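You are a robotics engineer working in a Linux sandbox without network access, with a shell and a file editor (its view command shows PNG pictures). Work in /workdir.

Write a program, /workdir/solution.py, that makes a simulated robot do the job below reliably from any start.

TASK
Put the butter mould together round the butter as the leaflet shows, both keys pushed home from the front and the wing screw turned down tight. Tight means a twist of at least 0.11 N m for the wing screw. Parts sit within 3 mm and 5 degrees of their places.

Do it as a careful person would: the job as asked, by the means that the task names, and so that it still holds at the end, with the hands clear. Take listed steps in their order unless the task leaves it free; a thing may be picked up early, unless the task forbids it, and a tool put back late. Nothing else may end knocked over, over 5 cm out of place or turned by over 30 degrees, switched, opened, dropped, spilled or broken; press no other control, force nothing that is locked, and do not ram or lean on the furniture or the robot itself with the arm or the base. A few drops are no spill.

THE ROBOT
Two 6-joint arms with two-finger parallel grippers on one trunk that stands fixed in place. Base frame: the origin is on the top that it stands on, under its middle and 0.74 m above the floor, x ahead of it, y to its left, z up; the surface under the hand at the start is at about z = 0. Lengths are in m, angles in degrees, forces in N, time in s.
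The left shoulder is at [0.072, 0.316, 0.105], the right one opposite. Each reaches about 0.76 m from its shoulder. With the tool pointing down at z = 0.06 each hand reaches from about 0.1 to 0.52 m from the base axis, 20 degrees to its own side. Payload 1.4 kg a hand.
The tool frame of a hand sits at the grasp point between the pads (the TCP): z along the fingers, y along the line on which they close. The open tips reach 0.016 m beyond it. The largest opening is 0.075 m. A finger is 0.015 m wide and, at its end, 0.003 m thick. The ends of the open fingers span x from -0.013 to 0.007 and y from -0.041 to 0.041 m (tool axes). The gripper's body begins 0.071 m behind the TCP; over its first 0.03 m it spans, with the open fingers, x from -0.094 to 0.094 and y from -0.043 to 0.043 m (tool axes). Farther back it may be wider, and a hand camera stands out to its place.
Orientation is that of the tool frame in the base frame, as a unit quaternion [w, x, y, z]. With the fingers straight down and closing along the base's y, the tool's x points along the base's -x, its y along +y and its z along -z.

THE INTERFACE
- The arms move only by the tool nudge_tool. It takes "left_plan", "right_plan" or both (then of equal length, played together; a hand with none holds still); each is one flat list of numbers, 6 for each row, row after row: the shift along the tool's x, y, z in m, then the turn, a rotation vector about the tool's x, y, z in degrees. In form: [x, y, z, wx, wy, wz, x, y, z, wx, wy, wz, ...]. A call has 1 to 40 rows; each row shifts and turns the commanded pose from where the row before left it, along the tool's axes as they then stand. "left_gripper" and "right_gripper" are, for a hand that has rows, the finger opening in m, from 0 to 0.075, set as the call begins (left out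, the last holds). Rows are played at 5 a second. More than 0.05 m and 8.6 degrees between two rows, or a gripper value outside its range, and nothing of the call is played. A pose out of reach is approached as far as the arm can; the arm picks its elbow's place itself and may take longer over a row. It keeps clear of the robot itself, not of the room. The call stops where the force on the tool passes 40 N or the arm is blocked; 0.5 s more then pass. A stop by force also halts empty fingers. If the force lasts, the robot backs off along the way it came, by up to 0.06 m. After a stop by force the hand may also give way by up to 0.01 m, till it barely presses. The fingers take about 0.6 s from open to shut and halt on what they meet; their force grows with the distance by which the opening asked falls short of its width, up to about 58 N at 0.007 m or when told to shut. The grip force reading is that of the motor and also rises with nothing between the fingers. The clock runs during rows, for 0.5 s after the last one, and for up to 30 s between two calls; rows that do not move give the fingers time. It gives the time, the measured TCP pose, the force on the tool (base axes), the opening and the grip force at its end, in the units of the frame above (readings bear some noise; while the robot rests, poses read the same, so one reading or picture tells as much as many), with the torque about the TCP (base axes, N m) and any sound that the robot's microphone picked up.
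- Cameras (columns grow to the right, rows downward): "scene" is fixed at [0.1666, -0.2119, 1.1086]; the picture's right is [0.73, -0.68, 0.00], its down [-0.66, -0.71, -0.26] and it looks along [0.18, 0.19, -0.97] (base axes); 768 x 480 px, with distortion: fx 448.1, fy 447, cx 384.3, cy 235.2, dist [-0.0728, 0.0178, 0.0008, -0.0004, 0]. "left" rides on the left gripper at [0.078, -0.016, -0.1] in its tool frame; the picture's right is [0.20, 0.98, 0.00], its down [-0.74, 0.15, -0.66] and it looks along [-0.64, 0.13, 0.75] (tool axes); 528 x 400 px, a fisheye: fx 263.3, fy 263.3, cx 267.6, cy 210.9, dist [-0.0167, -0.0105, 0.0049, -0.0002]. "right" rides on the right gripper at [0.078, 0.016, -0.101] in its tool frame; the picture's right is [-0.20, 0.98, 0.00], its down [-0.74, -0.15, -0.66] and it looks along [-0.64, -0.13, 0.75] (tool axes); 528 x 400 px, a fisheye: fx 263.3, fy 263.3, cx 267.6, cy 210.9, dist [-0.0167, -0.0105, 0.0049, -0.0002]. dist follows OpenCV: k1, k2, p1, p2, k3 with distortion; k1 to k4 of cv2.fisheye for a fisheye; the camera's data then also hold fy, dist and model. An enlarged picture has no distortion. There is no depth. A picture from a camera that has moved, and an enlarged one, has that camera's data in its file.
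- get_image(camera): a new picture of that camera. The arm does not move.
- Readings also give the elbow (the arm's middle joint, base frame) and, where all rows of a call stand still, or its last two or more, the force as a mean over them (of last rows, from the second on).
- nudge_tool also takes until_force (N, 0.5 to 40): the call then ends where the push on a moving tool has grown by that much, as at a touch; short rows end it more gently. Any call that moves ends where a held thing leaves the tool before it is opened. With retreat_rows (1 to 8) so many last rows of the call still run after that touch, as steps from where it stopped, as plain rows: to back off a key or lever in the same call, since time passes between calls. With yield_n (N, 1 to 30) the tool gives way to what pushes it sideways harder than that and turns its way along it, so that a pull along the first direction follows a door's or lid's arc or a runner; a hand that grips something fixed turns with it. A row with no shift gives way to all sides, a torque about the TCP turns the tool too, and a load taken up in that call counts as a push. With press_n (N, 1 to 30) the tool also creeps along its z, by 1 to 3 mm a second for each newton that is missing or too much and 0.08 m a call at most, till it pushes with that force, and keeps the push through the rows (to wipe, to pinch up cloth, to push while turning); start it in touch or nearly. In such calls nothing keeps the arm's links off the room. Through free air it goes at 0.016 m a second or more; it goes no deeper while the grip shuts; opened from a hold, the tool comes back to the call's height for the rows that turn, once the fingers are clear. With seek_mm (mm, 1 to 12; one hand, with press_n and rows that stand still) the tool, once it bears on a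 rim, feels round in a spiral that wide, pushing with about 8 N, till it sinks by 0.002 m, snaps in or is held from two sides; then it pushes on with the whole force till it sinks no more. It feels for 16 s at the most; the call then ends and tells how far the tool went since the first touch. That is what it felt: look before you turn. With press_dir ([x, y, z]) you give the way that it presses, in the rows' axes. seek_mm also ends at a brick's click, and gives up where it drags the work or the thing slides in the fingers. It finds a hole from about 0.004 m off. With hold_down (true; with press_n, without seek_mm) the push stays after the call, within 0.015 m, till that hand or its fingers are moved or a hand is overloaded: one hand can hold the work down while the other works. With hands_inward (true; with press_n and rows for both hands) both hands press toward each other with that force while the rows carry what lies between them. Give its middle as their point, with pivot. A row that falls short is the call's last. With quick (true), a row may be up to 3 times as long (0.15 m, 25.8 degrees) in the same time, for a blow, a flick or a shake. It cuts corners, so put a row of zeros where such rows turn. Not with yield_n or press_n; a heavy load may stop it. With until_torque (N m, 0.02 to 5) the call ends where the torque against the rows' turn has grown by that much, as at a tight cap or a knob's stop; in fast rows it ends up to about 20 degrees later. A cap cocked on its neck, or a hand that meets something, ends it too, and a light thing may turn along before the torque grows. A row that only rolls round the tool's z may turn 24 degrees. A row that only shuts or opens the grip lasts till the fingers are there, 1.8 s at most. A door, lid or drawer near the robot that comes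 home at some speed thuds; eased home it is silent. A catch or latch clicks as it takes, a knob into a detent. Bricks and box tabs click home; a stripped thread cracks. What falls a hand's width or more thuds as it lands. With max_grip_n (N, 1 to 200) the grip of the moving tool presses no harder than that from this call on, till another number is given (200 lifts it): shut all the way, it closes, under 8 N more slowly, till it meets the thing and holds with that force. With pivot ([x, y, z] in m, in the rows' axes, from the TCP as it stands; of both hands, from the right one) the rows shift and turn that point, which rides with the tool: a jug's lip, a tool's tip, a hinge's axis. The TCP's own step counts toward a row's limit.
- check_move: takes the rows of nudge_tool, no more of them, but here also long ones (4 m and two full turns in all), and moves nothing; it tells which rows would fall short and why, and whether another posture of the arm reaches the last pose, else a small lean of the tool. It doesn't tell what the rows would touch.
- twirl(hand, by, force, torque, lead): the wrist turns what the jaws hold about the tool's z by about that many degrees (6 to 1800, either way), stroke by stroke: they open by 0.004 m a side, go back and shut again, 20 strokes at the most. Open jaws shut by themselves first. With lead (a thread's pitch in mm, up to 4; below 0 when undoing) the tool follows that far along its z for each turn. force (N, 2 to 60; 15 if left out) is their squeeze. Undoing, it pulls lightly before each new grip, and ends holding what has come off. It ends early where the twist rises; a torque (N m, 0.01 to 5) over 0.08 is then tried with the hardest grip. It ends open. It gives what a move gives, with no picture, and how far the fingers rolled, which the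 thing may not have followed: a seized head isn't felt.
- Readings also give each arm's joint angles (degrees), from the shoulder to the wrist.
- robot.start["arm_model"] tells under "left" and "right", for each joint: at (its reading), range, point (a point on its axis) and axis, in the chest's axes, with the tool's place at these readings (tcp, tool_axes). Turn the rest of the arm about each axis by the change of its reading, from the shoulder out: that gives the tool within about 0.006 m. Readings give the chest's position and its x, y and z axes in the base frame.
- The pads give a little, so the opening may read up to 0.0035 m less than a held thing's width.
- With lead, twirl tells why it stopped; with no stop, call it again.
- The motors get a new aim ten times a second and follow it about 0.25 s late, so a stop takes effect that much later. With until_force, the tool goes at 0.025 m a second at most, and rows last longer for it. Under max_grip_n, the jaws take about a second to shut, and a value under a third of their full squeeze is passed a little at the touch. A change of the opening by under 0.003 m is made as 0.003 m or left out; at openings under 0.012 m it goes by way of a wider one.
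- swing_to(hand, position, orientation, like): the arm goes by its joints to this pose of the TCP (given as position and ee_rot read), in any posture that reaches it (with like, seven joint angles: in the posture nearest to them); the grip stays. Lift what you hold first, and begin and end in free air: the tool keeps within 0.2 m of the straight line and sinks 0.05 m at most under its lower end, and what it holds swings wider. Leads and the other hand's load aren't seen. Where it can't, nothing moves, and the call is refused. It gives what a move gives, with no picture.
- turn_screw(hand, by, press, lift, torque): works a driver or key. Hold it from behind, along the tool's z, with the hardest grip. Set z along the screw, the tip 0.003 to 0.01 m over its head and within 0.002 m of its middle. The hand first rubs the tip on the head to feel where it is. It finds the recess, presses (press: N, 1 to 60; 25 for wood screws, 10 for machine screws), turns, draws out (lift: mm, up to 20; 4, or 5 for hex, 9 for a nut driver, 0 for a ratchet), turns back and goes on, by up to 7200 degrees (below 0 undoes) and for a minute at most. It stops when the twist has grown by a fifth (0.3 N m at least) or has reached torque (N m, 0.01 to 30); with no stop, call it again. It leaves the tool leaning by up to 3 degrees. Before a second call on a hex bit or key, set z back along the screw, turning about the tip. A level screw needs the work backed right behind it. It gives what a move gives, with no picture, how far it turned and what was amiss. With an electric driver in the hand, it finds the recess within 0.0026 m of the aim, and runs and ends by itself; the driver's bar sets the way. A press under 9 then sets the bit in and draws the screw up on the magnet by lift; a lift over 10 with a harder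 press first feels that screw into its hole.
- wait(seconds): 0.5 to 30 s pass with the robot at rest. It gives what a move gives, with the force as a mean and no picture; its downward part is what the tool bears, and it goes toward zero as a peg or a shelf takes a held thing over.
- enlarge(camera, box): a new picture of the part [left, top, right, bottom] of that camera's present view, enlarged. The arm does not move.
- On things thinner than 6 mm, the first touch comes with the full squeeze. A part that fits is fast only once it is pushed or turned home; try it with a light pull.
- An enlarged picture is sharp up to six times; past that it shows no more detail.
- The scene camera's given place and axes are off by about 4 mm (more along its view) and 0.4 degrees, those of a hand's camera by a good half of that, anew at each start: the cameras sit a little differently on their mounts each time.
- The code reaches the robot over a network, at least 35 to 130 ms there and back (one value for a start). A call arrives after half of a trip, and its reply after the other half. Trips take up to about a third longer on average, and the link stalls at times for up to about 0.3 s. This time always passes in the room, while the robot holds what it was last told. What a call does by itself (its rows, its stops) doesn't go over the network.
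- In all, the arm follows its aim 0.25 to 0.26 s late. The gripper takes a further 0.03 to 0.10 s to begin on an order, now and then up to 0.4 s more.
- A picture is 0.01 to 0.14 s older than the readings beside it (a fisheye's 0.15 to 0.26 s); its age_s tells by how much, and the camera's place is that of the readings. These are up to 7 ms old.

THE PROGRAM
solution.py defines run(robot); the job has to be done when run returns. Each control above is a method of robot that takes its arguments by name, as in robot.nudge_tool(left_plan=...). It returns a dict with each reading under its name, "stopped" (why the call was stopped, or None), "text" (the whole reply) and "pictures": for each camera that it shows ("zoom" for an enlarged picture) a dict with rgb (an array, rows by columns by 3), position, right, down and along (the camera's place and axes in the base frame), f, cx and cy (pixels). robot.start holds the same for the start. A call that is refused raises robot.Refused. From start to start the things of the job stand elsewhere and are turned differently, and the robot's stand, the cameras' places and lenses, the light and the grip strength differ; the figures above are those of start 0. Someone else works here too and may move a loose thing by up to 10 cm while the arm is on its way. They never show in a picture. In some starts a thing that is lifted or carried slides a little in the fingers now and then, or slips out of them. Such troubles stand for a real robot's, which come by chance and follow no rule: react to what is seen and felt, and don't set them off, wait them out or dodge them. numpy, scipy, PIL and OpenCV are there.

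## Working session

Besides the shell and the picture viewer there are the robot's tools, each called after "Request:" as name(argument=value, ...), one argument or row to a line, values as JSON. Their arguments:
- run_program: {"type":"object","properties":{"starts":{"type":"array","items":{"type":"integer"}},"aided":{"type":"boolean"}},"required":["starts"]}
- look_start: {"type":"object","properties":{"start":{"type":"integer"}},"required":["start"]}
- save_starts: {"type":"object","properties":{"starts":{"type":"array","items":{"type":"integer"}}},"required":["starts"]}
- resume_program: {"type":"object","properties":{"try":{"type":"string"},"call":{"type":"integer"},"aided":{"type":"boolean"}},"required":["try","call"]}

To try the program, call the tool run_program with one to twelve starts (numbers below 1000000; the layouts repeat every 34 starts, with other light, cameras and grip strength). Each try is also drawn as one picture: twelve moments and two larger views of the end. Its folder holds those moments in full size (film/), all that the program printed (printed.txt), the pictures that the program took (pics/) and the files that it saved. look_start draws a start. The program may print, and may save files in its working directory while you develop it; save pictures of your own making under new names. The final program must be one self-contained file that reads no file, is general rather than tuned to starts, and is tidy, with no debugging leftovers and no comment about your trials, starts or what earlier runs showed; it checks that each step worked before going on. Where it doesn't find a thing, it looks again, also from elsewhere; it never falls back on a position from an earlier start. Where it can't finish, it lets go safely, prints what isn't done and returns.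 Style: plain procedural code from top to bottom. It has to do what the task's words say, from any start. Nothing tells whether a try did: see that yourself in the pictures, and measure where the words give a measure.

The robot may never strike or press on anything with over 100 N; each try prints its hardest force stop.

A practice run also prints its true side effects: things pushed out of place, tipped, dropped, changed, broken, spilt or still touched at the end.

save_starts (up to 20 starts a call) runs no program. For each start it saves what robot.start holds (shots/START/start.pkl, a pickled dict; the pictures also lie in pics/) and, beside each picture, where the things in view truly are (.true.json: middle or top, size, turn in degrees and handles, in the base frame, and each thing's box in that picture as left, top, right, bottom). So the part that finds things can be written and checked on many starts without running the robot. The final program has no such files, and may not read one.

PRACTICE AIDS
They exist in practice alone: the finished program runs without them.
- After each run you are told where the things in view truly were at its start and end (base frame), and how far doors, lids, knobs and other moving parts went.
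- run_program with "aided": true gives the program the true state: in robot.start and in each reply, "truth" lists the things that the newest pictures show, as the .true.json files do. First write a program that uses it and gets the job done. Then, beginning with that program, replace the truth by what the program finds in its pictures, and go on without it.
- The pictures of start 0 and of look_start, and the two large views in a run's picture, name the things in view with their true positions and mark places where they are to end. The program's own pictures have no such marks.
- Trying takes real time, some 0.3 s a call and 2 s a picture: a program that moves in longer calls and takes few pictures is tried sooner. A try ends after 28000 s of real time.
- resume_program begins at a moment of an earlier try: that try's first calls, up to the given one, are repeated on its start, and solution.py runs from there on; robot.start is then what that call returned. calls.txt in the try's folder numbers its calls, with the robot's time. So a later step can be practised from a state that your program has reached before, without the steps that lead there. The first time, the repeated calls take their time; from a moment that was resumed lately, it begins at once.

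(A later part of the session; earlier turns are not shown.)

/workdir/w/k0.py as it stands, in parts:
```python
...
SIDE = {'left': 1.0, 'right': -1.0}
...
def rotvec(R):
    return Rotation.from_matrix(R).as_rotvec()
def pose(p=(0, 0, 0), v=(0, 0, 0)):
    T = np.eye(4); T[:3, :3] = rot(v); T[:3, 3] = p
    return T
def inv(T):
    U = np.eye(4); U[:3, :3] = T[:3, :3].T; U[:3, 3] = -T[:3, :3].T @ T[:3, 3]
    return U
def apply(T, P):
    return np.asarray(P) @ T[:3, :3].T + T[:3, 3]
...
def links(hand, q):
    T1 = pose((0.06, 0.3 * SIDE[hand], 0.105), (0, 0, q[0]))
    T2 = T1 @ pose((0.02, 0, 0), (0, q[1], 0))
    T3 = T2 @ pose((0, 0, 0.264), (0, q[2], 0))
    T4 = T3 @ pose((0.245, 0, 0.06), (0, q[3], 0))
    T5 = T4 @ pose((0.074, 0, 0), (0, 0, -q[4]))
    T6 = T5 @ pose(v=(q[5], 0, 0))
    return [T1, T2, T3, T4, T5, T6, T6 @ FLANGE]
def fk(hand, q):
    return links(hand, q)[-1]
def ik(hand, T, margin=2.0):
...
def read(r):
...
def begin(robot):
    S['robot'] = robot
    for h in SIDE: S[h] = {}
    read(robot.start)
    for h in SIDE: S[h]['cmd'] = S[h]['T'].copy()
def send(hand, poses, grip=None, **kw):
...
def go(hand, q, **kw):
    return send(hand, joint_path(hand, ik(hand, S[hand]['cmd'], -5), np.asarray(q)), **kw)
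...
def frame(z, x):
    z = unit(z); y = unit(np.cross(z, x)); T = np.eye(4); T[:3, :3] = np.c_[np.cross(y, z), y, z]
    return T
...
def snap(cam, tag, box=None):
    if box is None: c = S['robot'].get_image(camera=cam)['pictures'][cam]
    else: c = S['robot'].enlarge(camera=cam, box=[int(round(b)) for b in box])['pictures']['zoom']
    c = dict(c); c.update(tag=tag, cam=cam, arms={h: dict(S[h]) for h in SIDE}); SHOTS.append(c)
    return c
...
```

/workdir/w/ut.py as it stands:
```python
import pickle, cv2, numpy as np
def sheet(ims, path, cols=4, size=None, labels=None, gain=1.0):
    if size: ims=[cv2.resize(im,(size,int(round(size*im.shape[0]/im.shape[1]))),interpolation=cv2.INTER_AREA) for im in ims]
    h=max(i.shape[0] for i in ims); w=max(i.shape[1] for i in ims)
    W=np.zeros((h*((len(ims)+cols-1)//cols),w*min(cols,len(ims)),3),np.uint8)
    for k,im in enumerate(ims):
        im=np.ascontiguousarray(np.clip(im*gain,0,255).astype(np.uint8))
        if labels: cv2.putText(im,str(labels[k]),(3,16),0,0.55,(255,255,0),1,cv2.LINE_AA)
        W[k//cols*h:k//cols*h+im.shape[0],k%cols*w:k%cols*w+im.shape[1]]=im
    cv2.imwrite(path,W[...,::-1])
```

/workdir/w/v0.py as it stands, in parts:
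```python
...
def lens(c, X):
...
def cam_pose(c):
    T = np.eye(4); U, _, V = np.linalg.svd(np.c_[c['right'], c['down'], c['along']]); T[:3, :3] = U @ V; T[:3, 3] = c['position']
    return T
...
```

```bash
cd /workdir; cat runs/007*/printed.txt | cut -c1-200; python3 - <<'EOF'
import sys; sys.path.insert(0,'w')
from ut import *
S=pickle.load(open('runs/007_start0/shots.pkl','rb'))
ix=[i for i,c in enumerate(S) if c['cam']=='right' and c['tag']=='grip']
ix=ix[:7]+ix[7::2]+[i for i,c in enumerate(S) if c['tag']=='self'][2:3]
sheet([(255*(S[i]['rgb'][::-1,::-1]/255.)**0.55) for i in ix],'w/a.png',4,440,ix)
EOF
```

```text
[0.28 0.04 0.24] [ 0.8  -1.37  1.05  0.39 -0.33 -1.37]
[0.28 0.04 0.24] [ 0.8  -1.37  1.05  0.39 -0.33 -1.37]
1.0 16 [-0.17 -0.58  0.38 -0.12  0.21  0.21] -> [-0.11 -0.1   0.2   0.03  0.06 -0.25] [-0.02 -1.4  -0.14] [-4.  -2.4 -1.2]
1.0 16 [-0.3   0.67 -0.1   0.6  -0.41 -0.36] -> [-0.07  0.05  0.27 -0.46  0.06 -0.17] [ 1.19  0.02 -1.41] [0.5 1.1 0. ]
1.0 16 [-0.05 -0.52  0.16 -0.04  0.46  0.09] -> [-0.12 -0.07  0.08  0.11  0.15 -0.2 ] [ 0.22 -1.54  0.06] [-1.7 -2.3  0. ]
1.0 16 [ 0.12  0.75 -0.66  0.46 -0.36 -0.3 ] -> [-0.24  0.29 -0.21  0.07 -0.11 -0.23] [ 1.33 -0.72 -0.79] [1.7 1.  0.5]
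1.0 16 [-0.67 -0.56  0.82  0.12  0.17 -0.25] -> [-0.1  -0.1   0.22 -0.29  0.22 -0.03] [ 1.18 -0.69 -0.45] [ 0.1 -0.8  0. ]
1.5 12 [ 0.1   0.79 -0.03 -0.87 -0.45 -0.  ] -> [-0.28  0.27  0.12 -0.06 -0.06 -0.41] [ 1.09 -1.44 -1.97] [-0.2  0.4  0.8]
1.5 12 [ 0.39  0.12 -0.49  0.82 -0.09  0.3 ] -> [-0.21  0.48 -0.54  0.16 -0.13 -0.33] [ 2.04 -0.19 -0.63] [-2.2 -0.6 -0.9]
1.5 12 [-0.49  0.7  -0.42 -0.41  0.32  0.01] -> [-0.17  0.54 -0.48  0.09  0.08 -0.27] [ 2.24  0.04 -1.03] [1.8 1.7 0.5]
1.5 12 [-0.07 -0.26  0.   -0.06  0.43 -0.51] -> [-0.2   0.61 -0.61  0.4   0.05 -0.32] [ 1.64 -0.79 -0.9 ] [0.7 1.1 0.4]
1.5 12 [-0.35  0.85 -0.52 -0.59 -0.49  0.16] -> [-0.15  0.48 -0.5   0.05  0.13 -0.26] [ 2.4  -0.03 -0.5 ] [1.6 1.1 1. ]
1.0 8 [-0.49  0.94  0.29  0.6   0.17  0.02] -> [-0.19  0.55  0.06  0.    0.07 -0.09] [ 0.92 -1.08 -3.29] [-2.3 -2.3 -1.8]
1.0 8 [-0.38 -1.19  0.3  -0.54  0.37 -0.82] -> [-0.33  0.11  0.26 -0.07  0.16 -0.27] [ 0.78 -2.48 -1.55] [-0.3  0.1 -0.2]
1.0 8 [-0.37  0.88  0.32  0.58 -0.27 -0.47] -> [-0.15  0.81 -0.39  0.33  0.02 -0.24] [ 1.11 -0.69 -3.39] [1.  0.5 0. ]
1.0 8 [ 0.02 -0.06 -0.54 -0.2  -0.45 -0.01] -> [-0.08 -0.02 -0.07  0.1   0.09 -0.11] [ 0.53 -0.68  0.49] [-2.6 -3.  -1.6]
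1.0 8 [-0.26  0.8  -1.06  0.44  0.46 -0.58] -> [-0.27  0.55 -0.34  0.28  0.01 -0.24] [ 1.65 -1.1  -1.76] [0.3 0.2 0.6]
0.7 12 [-0.04  0.04 -0.38  1.01  0.1  -0.66] -> [-0.17  0.12 -0.35  0.22 -0.01 -0.44] [ 1.35 -0.78  0.81] [1.3 1.7 1.7]
0.7 12 [ 0.24 -0.45 -0.02 -0.2  -0.13 -0.36] -> [-0.18 -0.14  0.11 -0.12  0.04 -0.41] [ 0.86 -1.27  0.34] [-1.4 -1.2 -1.7]
0.7 12 [-0.63 -0.18 -0.83  0.37  0.15 -0.15] -> [-0.4   0.04 -0.2   0.06 -0.05 -0.53] [ 2.37 -1.48  0.57] [ 0.  -0.3  0. ]
0.7 12 [-0.48  1.06  0.23  0.39  0.41 -0.61] -> [-0.27  0.52 -0.07  0.2  -0.09 -0.48] [ 1.38 -1.44 -3.21] [-1.1 -2.8 -2. ]
0.7 12 [-0.11  0.76 -0.64 -0.19 -0.54  0.11] -> [-0.29  0.19  0.24 -0.05 -0.05 -0.24] [ 0.89 -1.77 -2.27] [2.1 1.7 0.9]
1.5 30 [-0.15 -0.68 -0.15 -0.05  0.3  -0.1 ] -> [-0.42  0.41 -0.26  0.06 -0.1  -0.36] [ 2.28 -1.48 -1.4 ] [2.7 2.4 1. ]
1.5 30 [ 0.16  0.53  0.61  0.17  0.61 -0.66] -> [-0.33  0.59 -0.27  0.17 -0.16 -0.57] [ 1.85 -1.34 -2.49] [0.2 0.3 0. ]
1.5 30 [-0.57 -0.28 -0.93 -0.21 -0.22 -0.92] -> [-0.23  0.14  0.01 -0.13  0.1  -0.45] [ 1.7  -1.08 -0.89] [ 1.2  0.5 -0.7]
1.5 30 [ 0.09  0.68  0.94  0.09  0.34 -0.09] -> [-0.18  0.29 -0.56  0.24  0.13 -0.38] [ 2.21 -0.52  0.65] [1.7 0.7 1.5]
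1.5 30 [-0.23 -0.9  -0.36 -0.44 -0.28 -0.65] -> [-0.28  0.67 -0.6   0.16  0.09 -0.66] [ 3.01 -0.73 -1.5 ] [-0.9 -0.5 -0.9]
```

View /workdir/w/a.png

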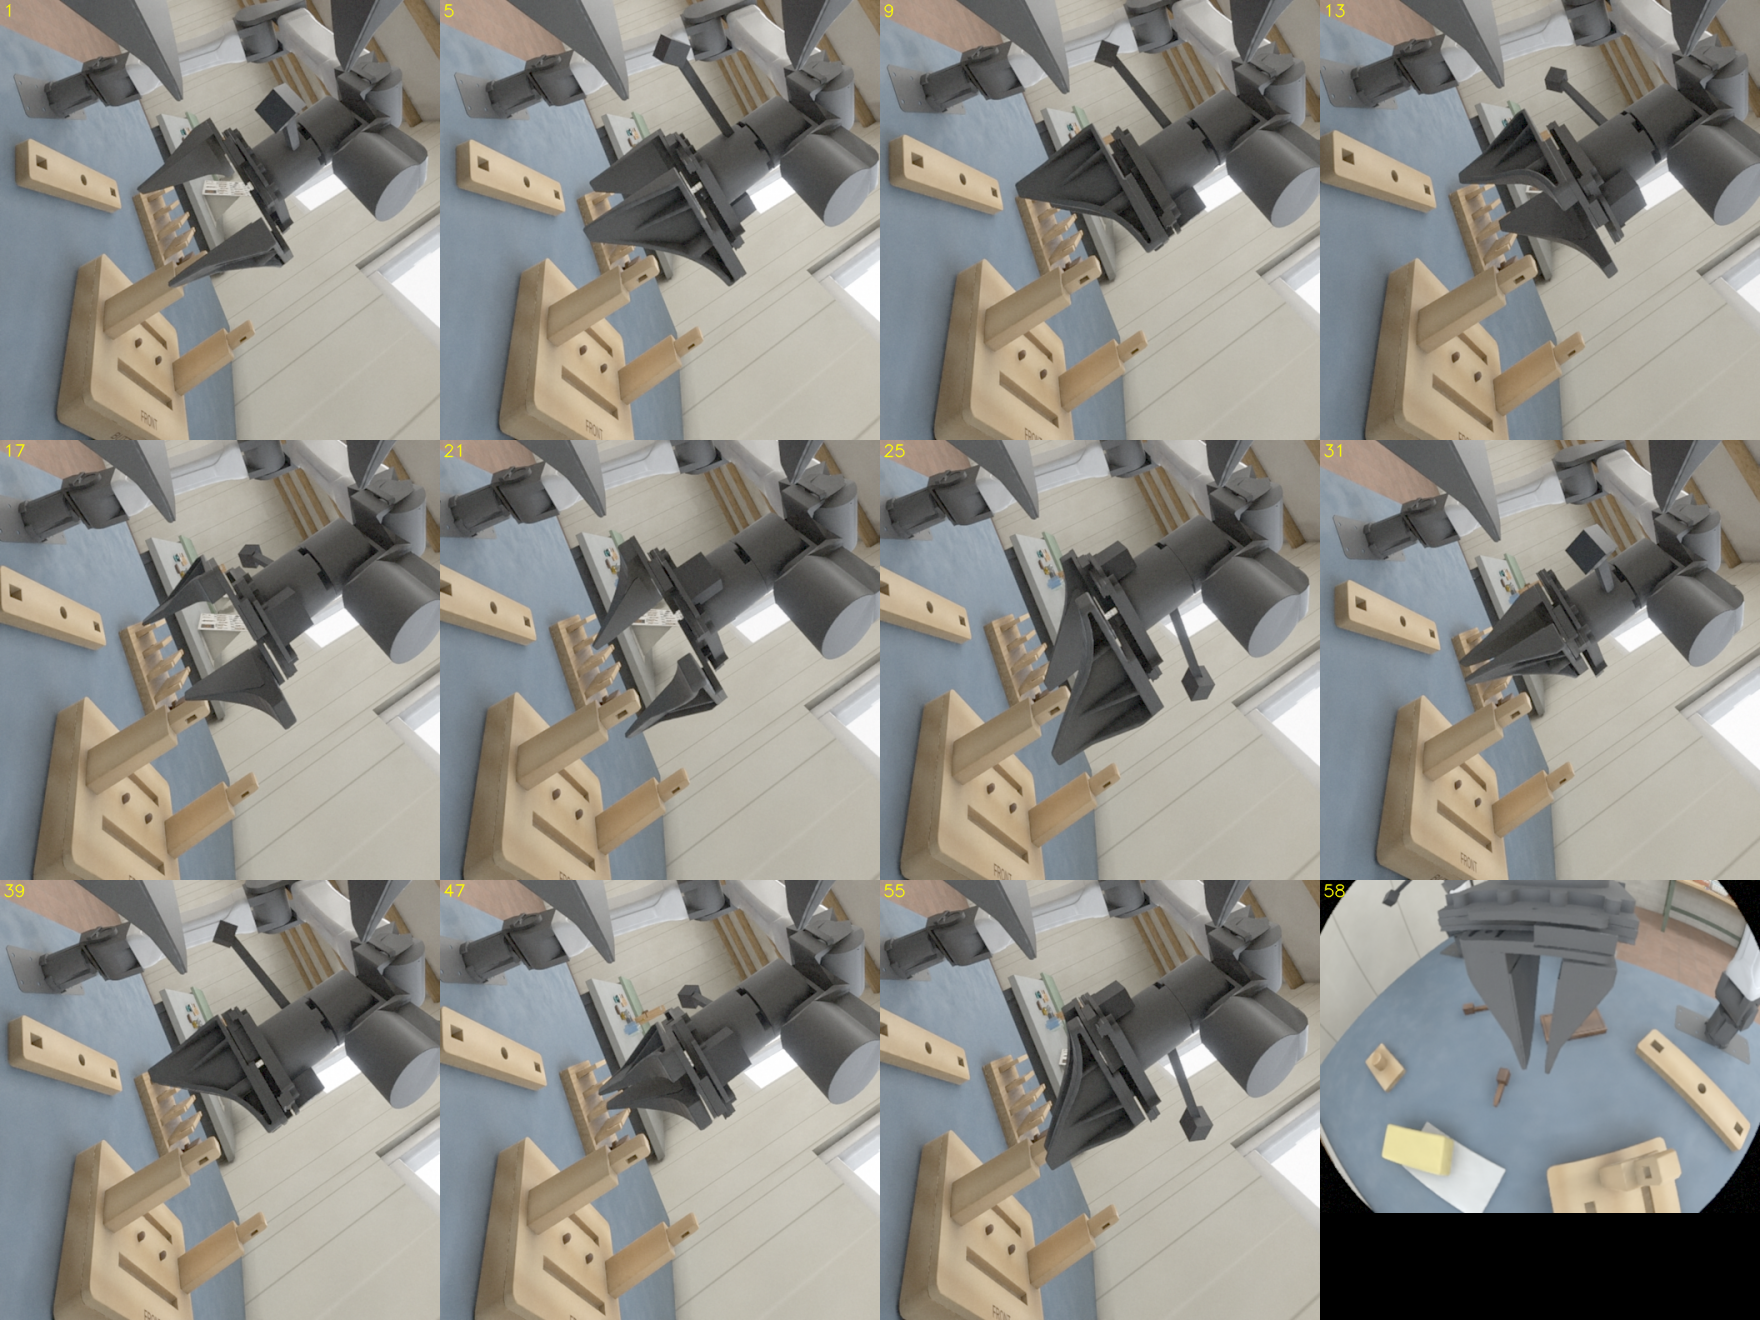

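```bash
cd /workdir
cat > w/t.py <<'EOF'
import sys,json; sys.path.insert(0,'w')
from ut import *
for f in ('k0','v0','v1'): exec(open(f'w/{f}.py').read())
SH=pickle.load(open('runs/007_start0/shots.pkl','rb'))
dl=np.radians([-2.1,.5,-.3,.5,-3.8,3.3]); dr=np.radians([.2,.8,-.3,.6,.6,2.8])
def rect(c,C,T,xr,yr,s):
    X,Y=np.meshgrid(np.arange(xr[0],xr[1],1/s),np.arange(yr[0],yr[1],1/s))
    uv=lens(c,apply(inv(C)@T,np.stack([X,Y,0*X],-1)/1000)).astype(np.float32)-.5
    im=cv2.remap(c['rgb'],uv[...,0],uv[...,1],cv2.INTER_CUBIC)
    im=(255*(im/255.)**.5).astype(np.uint8)
    for x in range(xr[0],xr[1],10):
        u=int((x-xr[0])*s); im[::(2 if x%50==0 else 10),u]=(0,255,255) if x else (255,0,0)
    for y in range(yr[0],yr[1],10):
        v=int((y-yr[0])*s); im[v,::(2 if y%50==0 else 10)]=(0,255,255) if y else (255,0,0)
    return im
ims=[]
for i,pl in ((9,'x'),(39,'x'),(1,'y'),(31,'y')):
    c=SH[i]; a=c['arms']; C=fk('right',a['right']['q']+dr)@inv(a['right']['T'])@cam_pose(c); T=fk('left',a['left']['q']+dl)
    e=apply(inv(T),C[:3,3]); print(i,e)
    if pl=='x': P=pose((0,np.sign(e[1])*a['left']['gap']/2,0),(np.pi/2,0,0)); xr=(-140,110)
    else: P=frame((1,0,0),(0,1,0)); xr=(-120,130)
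    ims.append(rect(c,C,T@P,xr,(-220,30),3))
for i in (28,58):
    c=SH[i]; a=c['arms']; C=inv(a['left']['T'])@cam_pose(c)
    P=frame((1,0,0),(0,1,0)); P[0,3]=.007
    ims.append(rect(c,C,P,(-90,90),(-140,30),4))
sheet(ims,'w/a.png',3,620)
EOF
python3 w/t.py
```

```text
9 [-0.10873804 -0.31435542 -0.07112017]
39 [-0.10951251 -0.31364639 -0.07300455]
1 [ 0.25466596 -0.11772727 -0.06452712]
31 [ 0.25240889 -0.12203389 -0.07195521]
```

View /workdir/w/a.png

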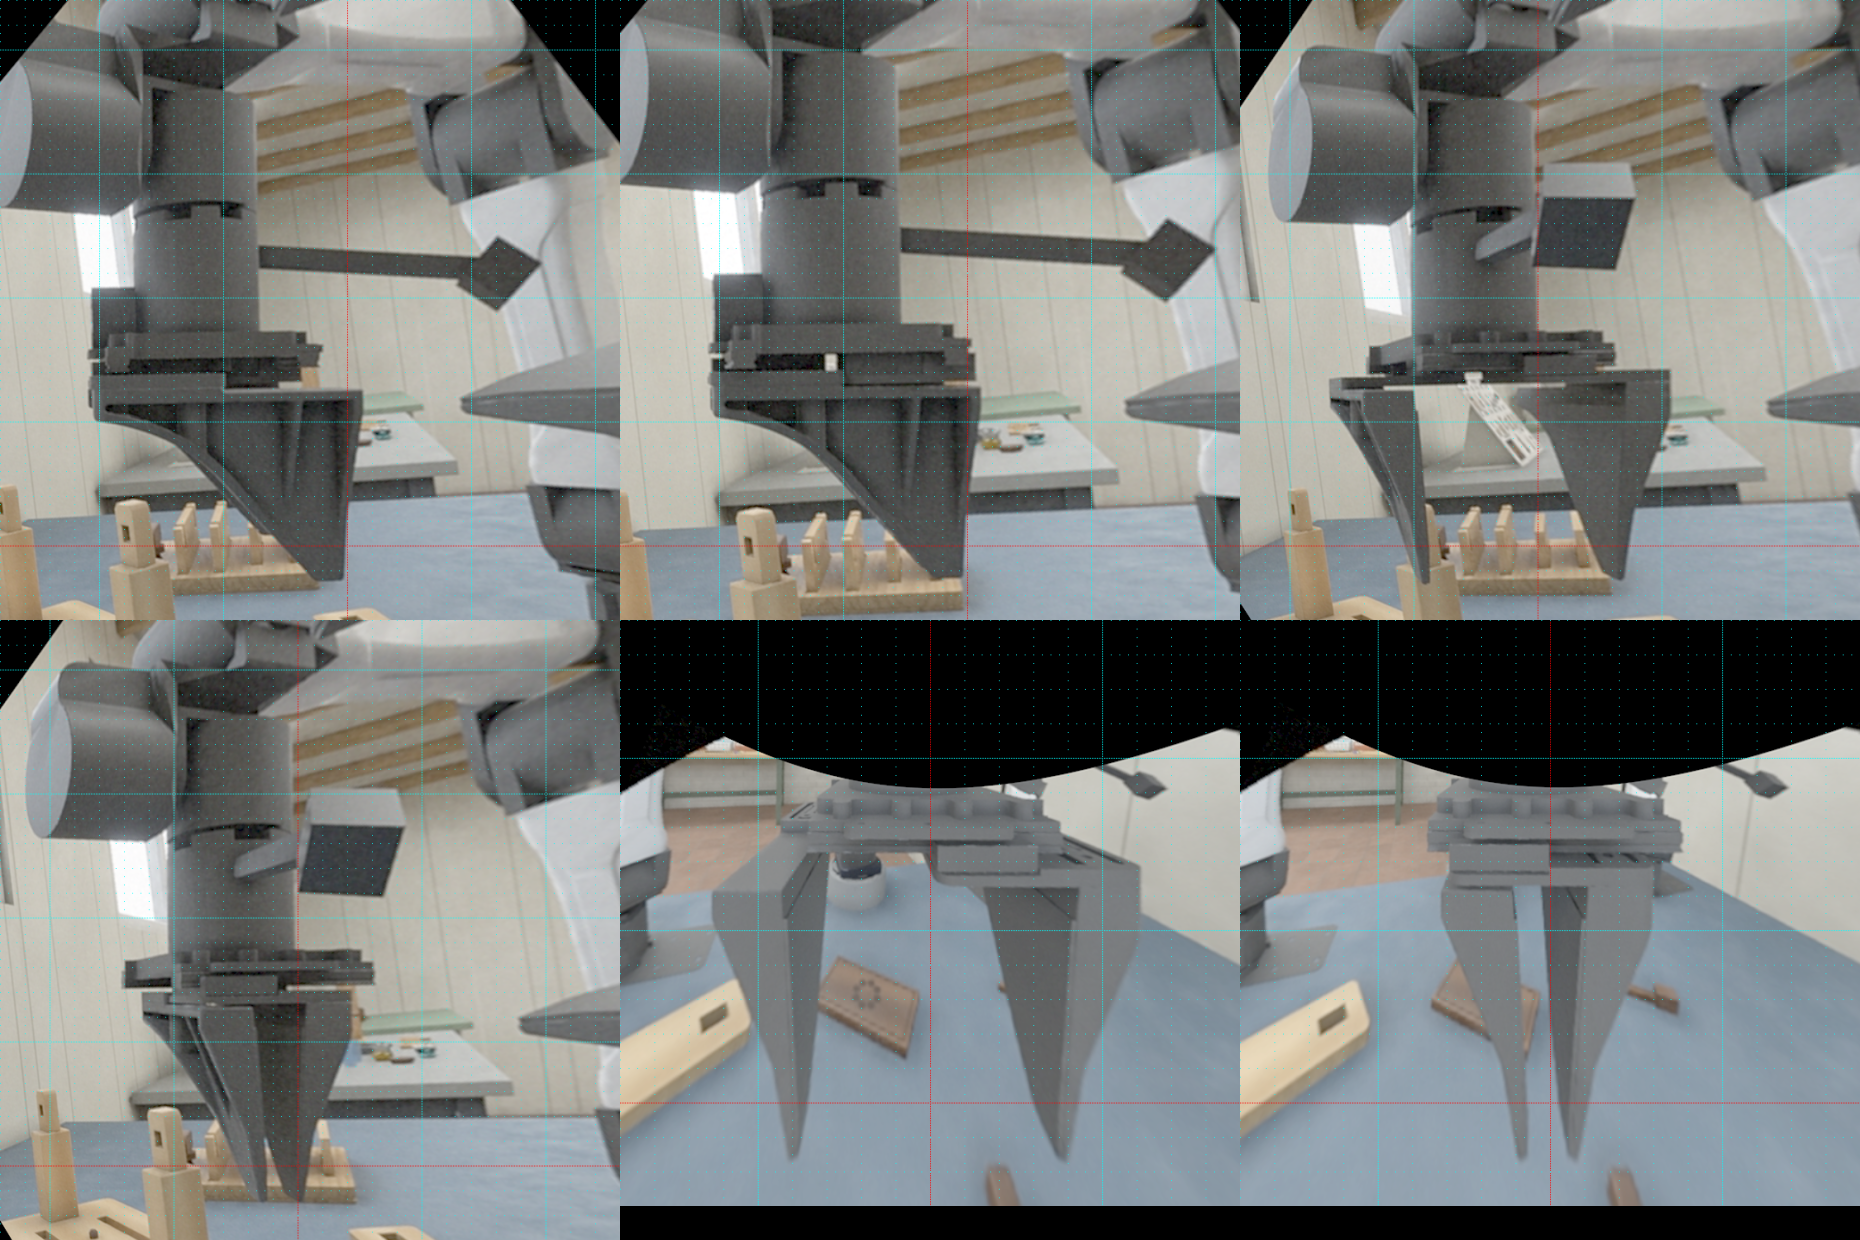

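```bash
cd /workdir
cat > w/e3.py <<'EOF'
def run(robot):
    begin(robot)
    np.set_printoptions(precision=2, suppress=True, linewidth=200)
    dl = np.radians([-2.1, .5, -.3, .5, -3.8, 3.3])
    def high(q1): return np.array([q1, 0, -0.2, 1.0, 0, 0])
    h = 'left'
    q = S[h]['q'].copy(); q[1:4] = high(0)[1:4]; go(h, q); go(h, high(-0.5))
    B = pose((.4422, .229, 0), (0, 0, np.radians(38.1)))
    def G(z, x=0): return pose((-0.1, 0, z)) @ frame((0, 0, -1), (-1, 0, 0)) @ pose((x, 0, 0))
    def cmd(T):
        q = ik(h, T, -10); print(np.degrees(q - dl)); return fk(h, q - dl)
    go(h, ik(h, B @ G(0.19) @ pose(v=(0, -0.25, 0)), -10) - dl)
    send(h, [cmd(B @ G(z) @ pose(v=(0, -t, 0))) for z, t in ((.17, .17), (.15, .1), (.13, .05), (.11, 0), (.105, 0))])
    snap(h, 'a')
    r = send(h, [S[h]['cmd']] * 5, grip=0.0); print(S[h]['gap'], r['left_gripper_force'])
    for k in range(4):
        P = []
        for u in (np.arange(8) + 1) / 32 + k / 4:
            P.append(cmd(pose((.4422 - 0.035 * u, .229 + 0.0 * u, 0), (0, 0, np.radians(38.1 - 100 * u))) @ G(.105)))
        r = send(h, P); print(S[h]['F'], S[h]['M'], (S[h]['T'] - S[h]['cmd'])[:3, 3] * 1e3, [t for t in r.get('truth', []) if t['name'] == 'mould base'])
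        r = robot.get_image(camera='scene'); print([t for t in r.get('truth', []) if t['name'] == 'mould base'])
    send(h, [S[h]['cmd']] * 3, grip=0.075)
    q = S[h]['q'].copy(); q[1:4] = high(0)[1:4]; go(h, q)
EOF
cat w/k0.py w/e3.py > solution.py; sed -i 's/q = ik(h, T, -10); print(np.degrees(q - dl));/q = ik(h, T, -10);/' solution.py
```

```text
(no output)
```

Request:
run_program(
  starts=[0],
  aided=true,
)

```text
start 0: the program ran to its end; ended at 25 s after 16 calls; force stops 0; side effects: none; picture: runs/008_start0/film.png
truly, at the start (base frame, m): mould base middle [0.442, 0.229, 0.078], turned 38.0 degrees; pattern block middle [0.179, 0.032, 0.006], turned 130.0 degrees; block of butter middle [0.463, -0.05, 0.021], turned 118.0 degrees; pressing block middle [0.407, -0.219, 0.017], turned 86.0 degrees; long side middle [0.389, 0.564, 0.037], turned -96.0 degrees; end board middle [0.309, 0.572, 0.033], turned -96.0 degrees; wooden key middle [0.324, -0.008, 0.009], turned -73.0 degrees; long side middle [0.428, 0.559, 0.037], turned -96.0 degrees; end board middle [0.349, 0.568, 0.033], turned -96.0 degrees; wooden key middle [0.219, -0.133, 0.009], turned 38.0 degrees; bridge bar middle [0.205, 0.262, 0.008], turned 66.0 degrees; wing screw middle [0.47, 0.554, 0.032], turned -96.0 degrees; drying block middle [0.39, 0.563, 0.01], turned -96.0 degrees; butter slab middle [0.458, -0.005, 0.003], turned -85.0 degrees; leaflet middle [0.706, -0.109, 0.133], turned -90.0 degrees
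truly, at the end (base frame, m): mould base middle [0.42, 0.222, 0.078], turned -60.0 degrees; pattern block middle [0.179, 0.032, 0.006], turned 130.0 degrees; block of butter middle [0.463, -0.05, 0.021], turned 118.0 degrees; pressing block middle [0.407, -0.219, 0.017], turned 86.0 degrees; long side middle [0.389, 0.564, 0.037], turned -96.0 degrees; end board middle [0.309, 0.572, 0.033], turned -96.0 degrees; wooden key middle [0.324, -0.008, 0.009], turned -73.0 degrees; long side middle [0.428, 0.559, 0.037], turned -96.0 degrees; end board middle [0.349, 0.568, 0.033], turned -96.0 degrees; wooden key middle [0.219, -0.133, 0.009], turned 38.0 degrees; bridge bar middle [0.205, 0.262, 0.008], turned 66.0 degrees; butter slab middle [0.458, -0.005, 0.003], turned -85.0 degrees; leaflet middle [0.706, -0.109, 0.133], turned -90.0 degrees; drying block middle [0.39, 0.563, 0.01], turned -96.0 degrees
0.0318 57.3
[ 4.  -1.1  2. ] [-0.1   0.    0.62] [ 1.15 -1.72 -0.1 ] [{'name': 'mould base', 'centre': [0.431, 0.238, 0.078], 'size': [0.25, 0.14, 0.156], 'yaw': 19.0, 'tilt': 0, 'foot_top_z': [0.0, 0.157]}]
[{'name': 'mould base', 'centre': [0.432, 0.237, 0.078], 'size': [0.25, 0.14, 0.156], 'yaw': 19.0, 'tilt': 0, 'foot_top_z': [0.0, 0.157]}]
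[1.2 1.  0.2] [-0.26  0.09  0.79] [ 3.    0.68 -1.91] [{'name': 'mould base', 'centre': [0.43, 0.244, 0.078], 'size': [0.25, 0.14, 0.156], 'yaw': -3.0, 'tilt': 0, 'foot_top_z': [0.0, 0.157]}]
[{'name': 'mould base', 'centre': [0.43, 0.244, 0.078], 'size': [0.25, 0.14, 0.156], 'yaw': -4.0, 'tilt': 0, 'foot_top_z': [0.0, 0.157]}]
[ 4.2 -0.4  0.9] [-0.23  0.29  0.7 ] [ 8.36 -3.75 -2.13] [{'name': 'mould base', 'centre': [0.433, 0.235, 0.078], 'size': [0.25, 0.14, 0.156], 'yaw': -30.0, 'tilt': 0, 'foot_top_z': [0.0, 0.157]}]
[{'name': 'mould base', 'centre': [0.433, 0.235, 0.078], 'size': [0.25, 0.14, 0.156], 'yaw': -30.0, 'tilt': 0, 'foot_top_z': [0.0, 0.157]}]
[ 3.7 -2.8 -0.5] [-0.11  0.44  0.64] [ 3.96 -8.94 -2.1 ] [{'name': 'mould base', 'centre': [0.419, 0.221, 0.078], 'size': [0.25, 0.14, 0.156], 'yaw': -58.0, 'tilt': 0, 'foot_top_z': [0.0, 0.157]}]
[{'name': 'mould base', 'centre': [0.419, 0.221, 0.078], 'size': [0.25, 0.14, 0.156], 'yaw': -58.0, 'tilt': 0, 'foot_top_z': [0.0, 0.157]}]
```

```bash
cd /workdir
cat > w/t.py <<'EOF'
import sys,json; sys.path.insert(0,'w')
from ut import *
from scipy.optimize import least_squares
for f in ('k0','v0','v1'): exec(open(f'w/{f}.py').read())
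np.set_printoptions(precision=2,suppress=True,linewidth=200)
SH=pickle.load(open('runs/005_start0/shots.pkl','rb'))
groups,_=pickle.load(open('w/init005.pkl','rb')); d,cams,P0,_=pickle.load(open('w/bundle2.pkl','rb'))
def gtorque(h,q):
    L=links(h,q); m=[(1,(0,0,.13),1.2),(2,(.12,0,.05),1.0),(3,(.05,0,.03),.45),(4,(0.0,0,0),.4),(5,(.08,0,-.005),.7)]
    ax=[(0,0,1),(0,1,0),(0,1,0),(0,1,0),(0,0,-1),(1,0,0)]
    return np.array([sum(np.cross(apply(L[k],p)-L[j][:3,3],(0,0,-9.81*w))@(L[j][:3,:3]@ax[j]) for k,p,w in m if k>=j) for j in range(6)])
for h in SIDE:
    D=[]
    for (g,_),C in zip(groups,cams):
        c=SH[g[0]]
        if c['cam']==h:
            T=c['arms'][h]['T']; q=ik(h,T,-20); D.append((q,inv(T)@cam_pose(c),C,ik(h,c['arms'][h]['cmd'],-20)-q,gtorque(h,q)))
    for mode in (0,1,2):
        def dq(x,lag,tq): return x[:6]+(mode>0)*x[12:18]*tq+(mode>1)*x[18:24]*np.tanh(lag/0.003)
        def res(x):
            r=[]
            for q,M,C,lag,tq in D:
                E=inv(fk(h,q+dq(x,lag,tq))@M@pose(x[6:9],x[9:12]))@C; r+=list(E[:3,3]*1e3)+list(rotvec(E[:3,:3])*250)
            return np.r_[r,x[:6]/.05,x[6:9]/.002,x[9:12]/.004,x[12:]/.01]
        s=least_squares(res,np.zeros(24),loss='soft_l1'); r=s.fun[:6*len(D)].reshape(-1,6)
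        print(h,mode,np.degrees(s.x[:6]),s.x[6:9]*1e3,np.degrees(s.x[9:12]),'flex',np.degrees(s.x[12:18]),'lag',np.degrees(s.x[18:]),'rms',r.std(0))
        if mode==0:
            x=s.x
            for q,M,C,lag,tq in D: print('   ',np.degrees(ik(h,C@inv(M@pose(x[6:9],x[9:12])),-20)-q-x[:6]),np.degrees(lag),tq)
EOF
python3 w/t.py
```

```text
left 0 [-2.06  0.1   0.51 -0.05 -3.72  3.57] [ 0.15  1.84 -0.82] [-0.04  0.03  0.03] flex [0. 0. 0. 0. 0. 0.] lag [0. 0. 0. 0. 0. 0.] rms [2.18 2.31 1.57 2.03 1.62 0.68]
    [-0.11 -0.82  0.85 -1.61  0.35 -0.74] [-0.3   0.56  0.99 -0.04  0.63  0.09] [ 0.    8.08  4.73 -0.31 -0.44  0.03]
    [-0.22 -0.63  0.44 -0.92 -0.18 -0.94] [0.12 0.22 0.74 0.4  0.87 0.55] [ 0.    5.66  5.49  0.41 -0.38  0.02]
    [-0.07  0.41 -0.78  0.29 -0.31 -0.17] [-0.15  0.22 -0.08  0.09  0.32  0.26] [ 0.    6.66  5.06  0.61 -0.01 -0.  ]
    [ 0.08  0.79 -1.3   0.66 -0.07 -0.02] [-0.01  0.23 -0.07  0.24 -0.3  -0.09] [0.   6.66 5.03 0.59 0.02 0.  ]
    [ 0.21  0.98 -1.53  0.71  0.    0.08] [-0.26 -0.56  0.39 -0.17 -0.38  0.43] [ 0.    6.68  5.13  0.45  0.18 -0.01]
    [-0.17  0.1  -0.29  0.03 -0.06 -0.07] [-0.05  0.48  0.55  0.18  0.26 -0.41] [ 0.    5.58  5.2   0.49 -0.17  0.01]
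    [-0.38 -1.12  1.11 -0.71  0.85 -0.01] [-0.34 -0.    0.45  0.84  0.53  0.29] [ 0.    6.11  3.42 -0.94 -0.17  0.01]
    [-0.64  0.85 -1.01  0.05  0.22 -0.76] [ 0.15 -0.19 -0.63 -0.42 -0.51  0.17] [ 0.    4.19  4.98 -0.12 -0.01  0.  ]
    [ 0.3   1.08 -1.52 -0.13 -0.04  0.25] [-0.09  0.5   0.67  0.09 -0.52  0.49] [ 0.    4.88  4.63 -0.42  0.16  0.  ]
    [-0.51 -0.46 -0.1   1.13 -0.91 -0.55] [ 0.14  0.33  0.21 -0.44  0.01  0.73] [ 0.    2.87  6.32  1.26  0.01 -0.01]
    [-0.07 -0.75  0.91  0.12 -0.19 -0.11] [ 0.    0.48 -0.33  0.11  0.5  -0.59] [ 0.    6.44  5.85  0.75 -0.14  0.01]
    [ 0.22  0.16 -0.54  1.21  0.35 -0.22] [-0.13  0.87 -1.04  0.71 -0.6   0.24] [ 0.    7.37  5.67  0.58  0.25 -0.02]
    [-0.04 -0.23  0.27  0.38  0.42  0.04] [ 0.21  1.11 -1.24  0.7   0.5   0.59] [ 0.    9.33  5.21  0.31  0.12 -0.01]
    [ 0.12 -0.57  1.3  -0.14  0.21  0.29] [ 0.24 -0.68  0.42 -0.19  0.61 -0.22] [ 0.    9.33  5.14  0.21 -0.09  0.  ]
left 1 [-2.05  0.13 -0.13 -0.06 -3.69  3.56] [ 0.23  1.62 -1.1 ] [-0.04  0.03  0.02] flex [ 0.    0.02  0.07  0.56 -0.01  0.04] lag [0. 0. 0. 0. 0. 0.] rms [2.08 2.43 1.24 1.51 1.37 0.72]
left 2 [-2.05  0.32 -0.19 -0.09 -3.7   3.58] [ 0.22  1.71 -1.27] [-0.06  0.02  0.02] flex [0.   0.   0.08 0.58 0.07 0.02] lag [-0.05 -0.12 -0.05  0.02  0.04 -0.04] rms [2.02 2.49 1.24 1.39 1.33 0.67]
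right 0 [-0.22 -0.07  0.91 -0.15  0.49  2.68] [ 2.87 -0.1   1.41] [0.43 0.27 0.12] flex [0. 0. 0. 0. 0. 0.] lag [0. 0. 0. 0. 0. 0.] rms [0.88 2.73 1.37 2.1  1.75 1.6 ]
    [ 0.12  0.46 -1.15  1.07 -0.22 -0.2 ] [ 0.1   0.88 -1.1  -0.   -0.73 -0.53] [ 0.   10.77  5.86  0.92  0.3   0.02]
    [ 0.15 -0.55  0.88 -0.11  0.44 -0.15] [ 0.04  0.71 -0.98  0.88 -0.56  0.36] [ 0.   10.88  5.49  1.01  0.15 -0.01]
    [ 0.08 -0.06  0.15 -0.4   0.12 -0.34] [-0.25 -0.53 -0.17 -0.13 -0.63  0.48] [ 0.    5.49  5.94  1.13  0.   -0.  ]
    [-0.05 -0.11  0.33 -0.17  0.33  0.59] [ 0.29  0.82 -1.38  1.07  0.3   0.54] [ 0.   10.29  5.09  0.01 -0.17  0.01]
    [-0.2  -0.07  0.32 -0.24  0.17 -0.11] [ 0.27 -0.8  -0.3   0.19 -0.18 -0.25] [ 0.    9.09  5.57  0.49 -0.13  0.01]
    [ 0.37  0.24 -0.04  0.17  0.49 -0.38] [-0.05 -0.74  0.21 -0.11 -0.16  0.64] [ 0.    4.08  6.01  1.05  0.01 -0.01]
    [ 0.08  0.33 -0.12  0.26  0.48 -0.26] [ 0.33  0.11 -0.81  0.52  0.07 -0.25] [ 0.    4.21  6.03  1.05 -0.    0.  ]
    [ 0.46  0.05  0.29 -0.23  0.58  0.89] [-0.15  0.63 -1.05  0.76  0.25  0.52] [ 0.    8.86  4.97 -0.13  0.01  0.01]
    [ 0.02 -0.04  1.09 -0.68  0.47  0.44] [ 0.1   0.81 -1.3   0.02  0.33 -0.64] [ 0.    9.51  5.2   0.1  -0.09  0.01]
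    [-0.48  0.51 -1.07  0.45 -0.95 -0.39] [ 0.4  -0.66  0.2  -0.22 -0.22  0.18] [0.   4.41 6.06 1.04 0.   0.  ]
    [-0.52  0.65 -1.52  0.58 -1.24 -0.59] [-0.17  0.91 -1.53  1.21  0.17  0.62] [ 0.    9.4   5.09  0.   -0.04  0.  ]
    [-0.2   1.01 -2.09  1.24 -0.53 -0.09] [-0.11  0.12 -0.3   0.17 -0.7  -0.36] [ 0.    9.53  5.22  0.13  0.08 -0.  ]
    [ 0.39 -1.35  2.01 -1.99  0.17 -0.83] [-0.08  1.17 -0.04 -0.61  0.46  0.52] [ 0.    7.96  6.05  0.97 -0.14  0.01]
    [-0.25  0.05 -1.15  1.17 -0.07 -0.2 ] [ 0.14  0.52 -0.3   0.3  -0.98  0.14] [ 0.    9.97  5.64  0.59  0.34 -0.02]
    [-0.2   0.1  -0.72  0.58 -0.3  -0.18] [-0.16  0.33  0.2  -0.1  -0.68  0.2 ] [ 0.   10.42  5.36  0.36  0.05 -0.01]
    [ 0.08  0.07 -0.18  0.08  0.24  0.19] [ 0.31  0.85 -1.18  0.53  0.36 -0.17] [ 0.   10.97  5.31  0.39 -0.07  0.01]
right 1 [-0.2   0.35  1.58 -0.25  0.52  2.69] [ 2.68 -0.26  1.33] [0.39 0.26 0.12] flex [ 0.   -0.04 -0.14  0.32 -0.58  0.02] lag [0. 0. 0. 0. 0. 0.] rms [0.74 2.7  1.22 2.22 1.8  1.45]
right 2 [-0.18  0.5   1.21 -0.37  0.47  2.67] [2.54 0.14 1.29] [0.3  0.18 0.09] flex [ 0.   -0.05 -0.08  0.37 -0.05  0.02] lag [-0.05 -0.01 -0.06  0.15  0.2  -0.05] rms [0.88 2.67 1.11 2.07 1.68 1.6 ]
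```

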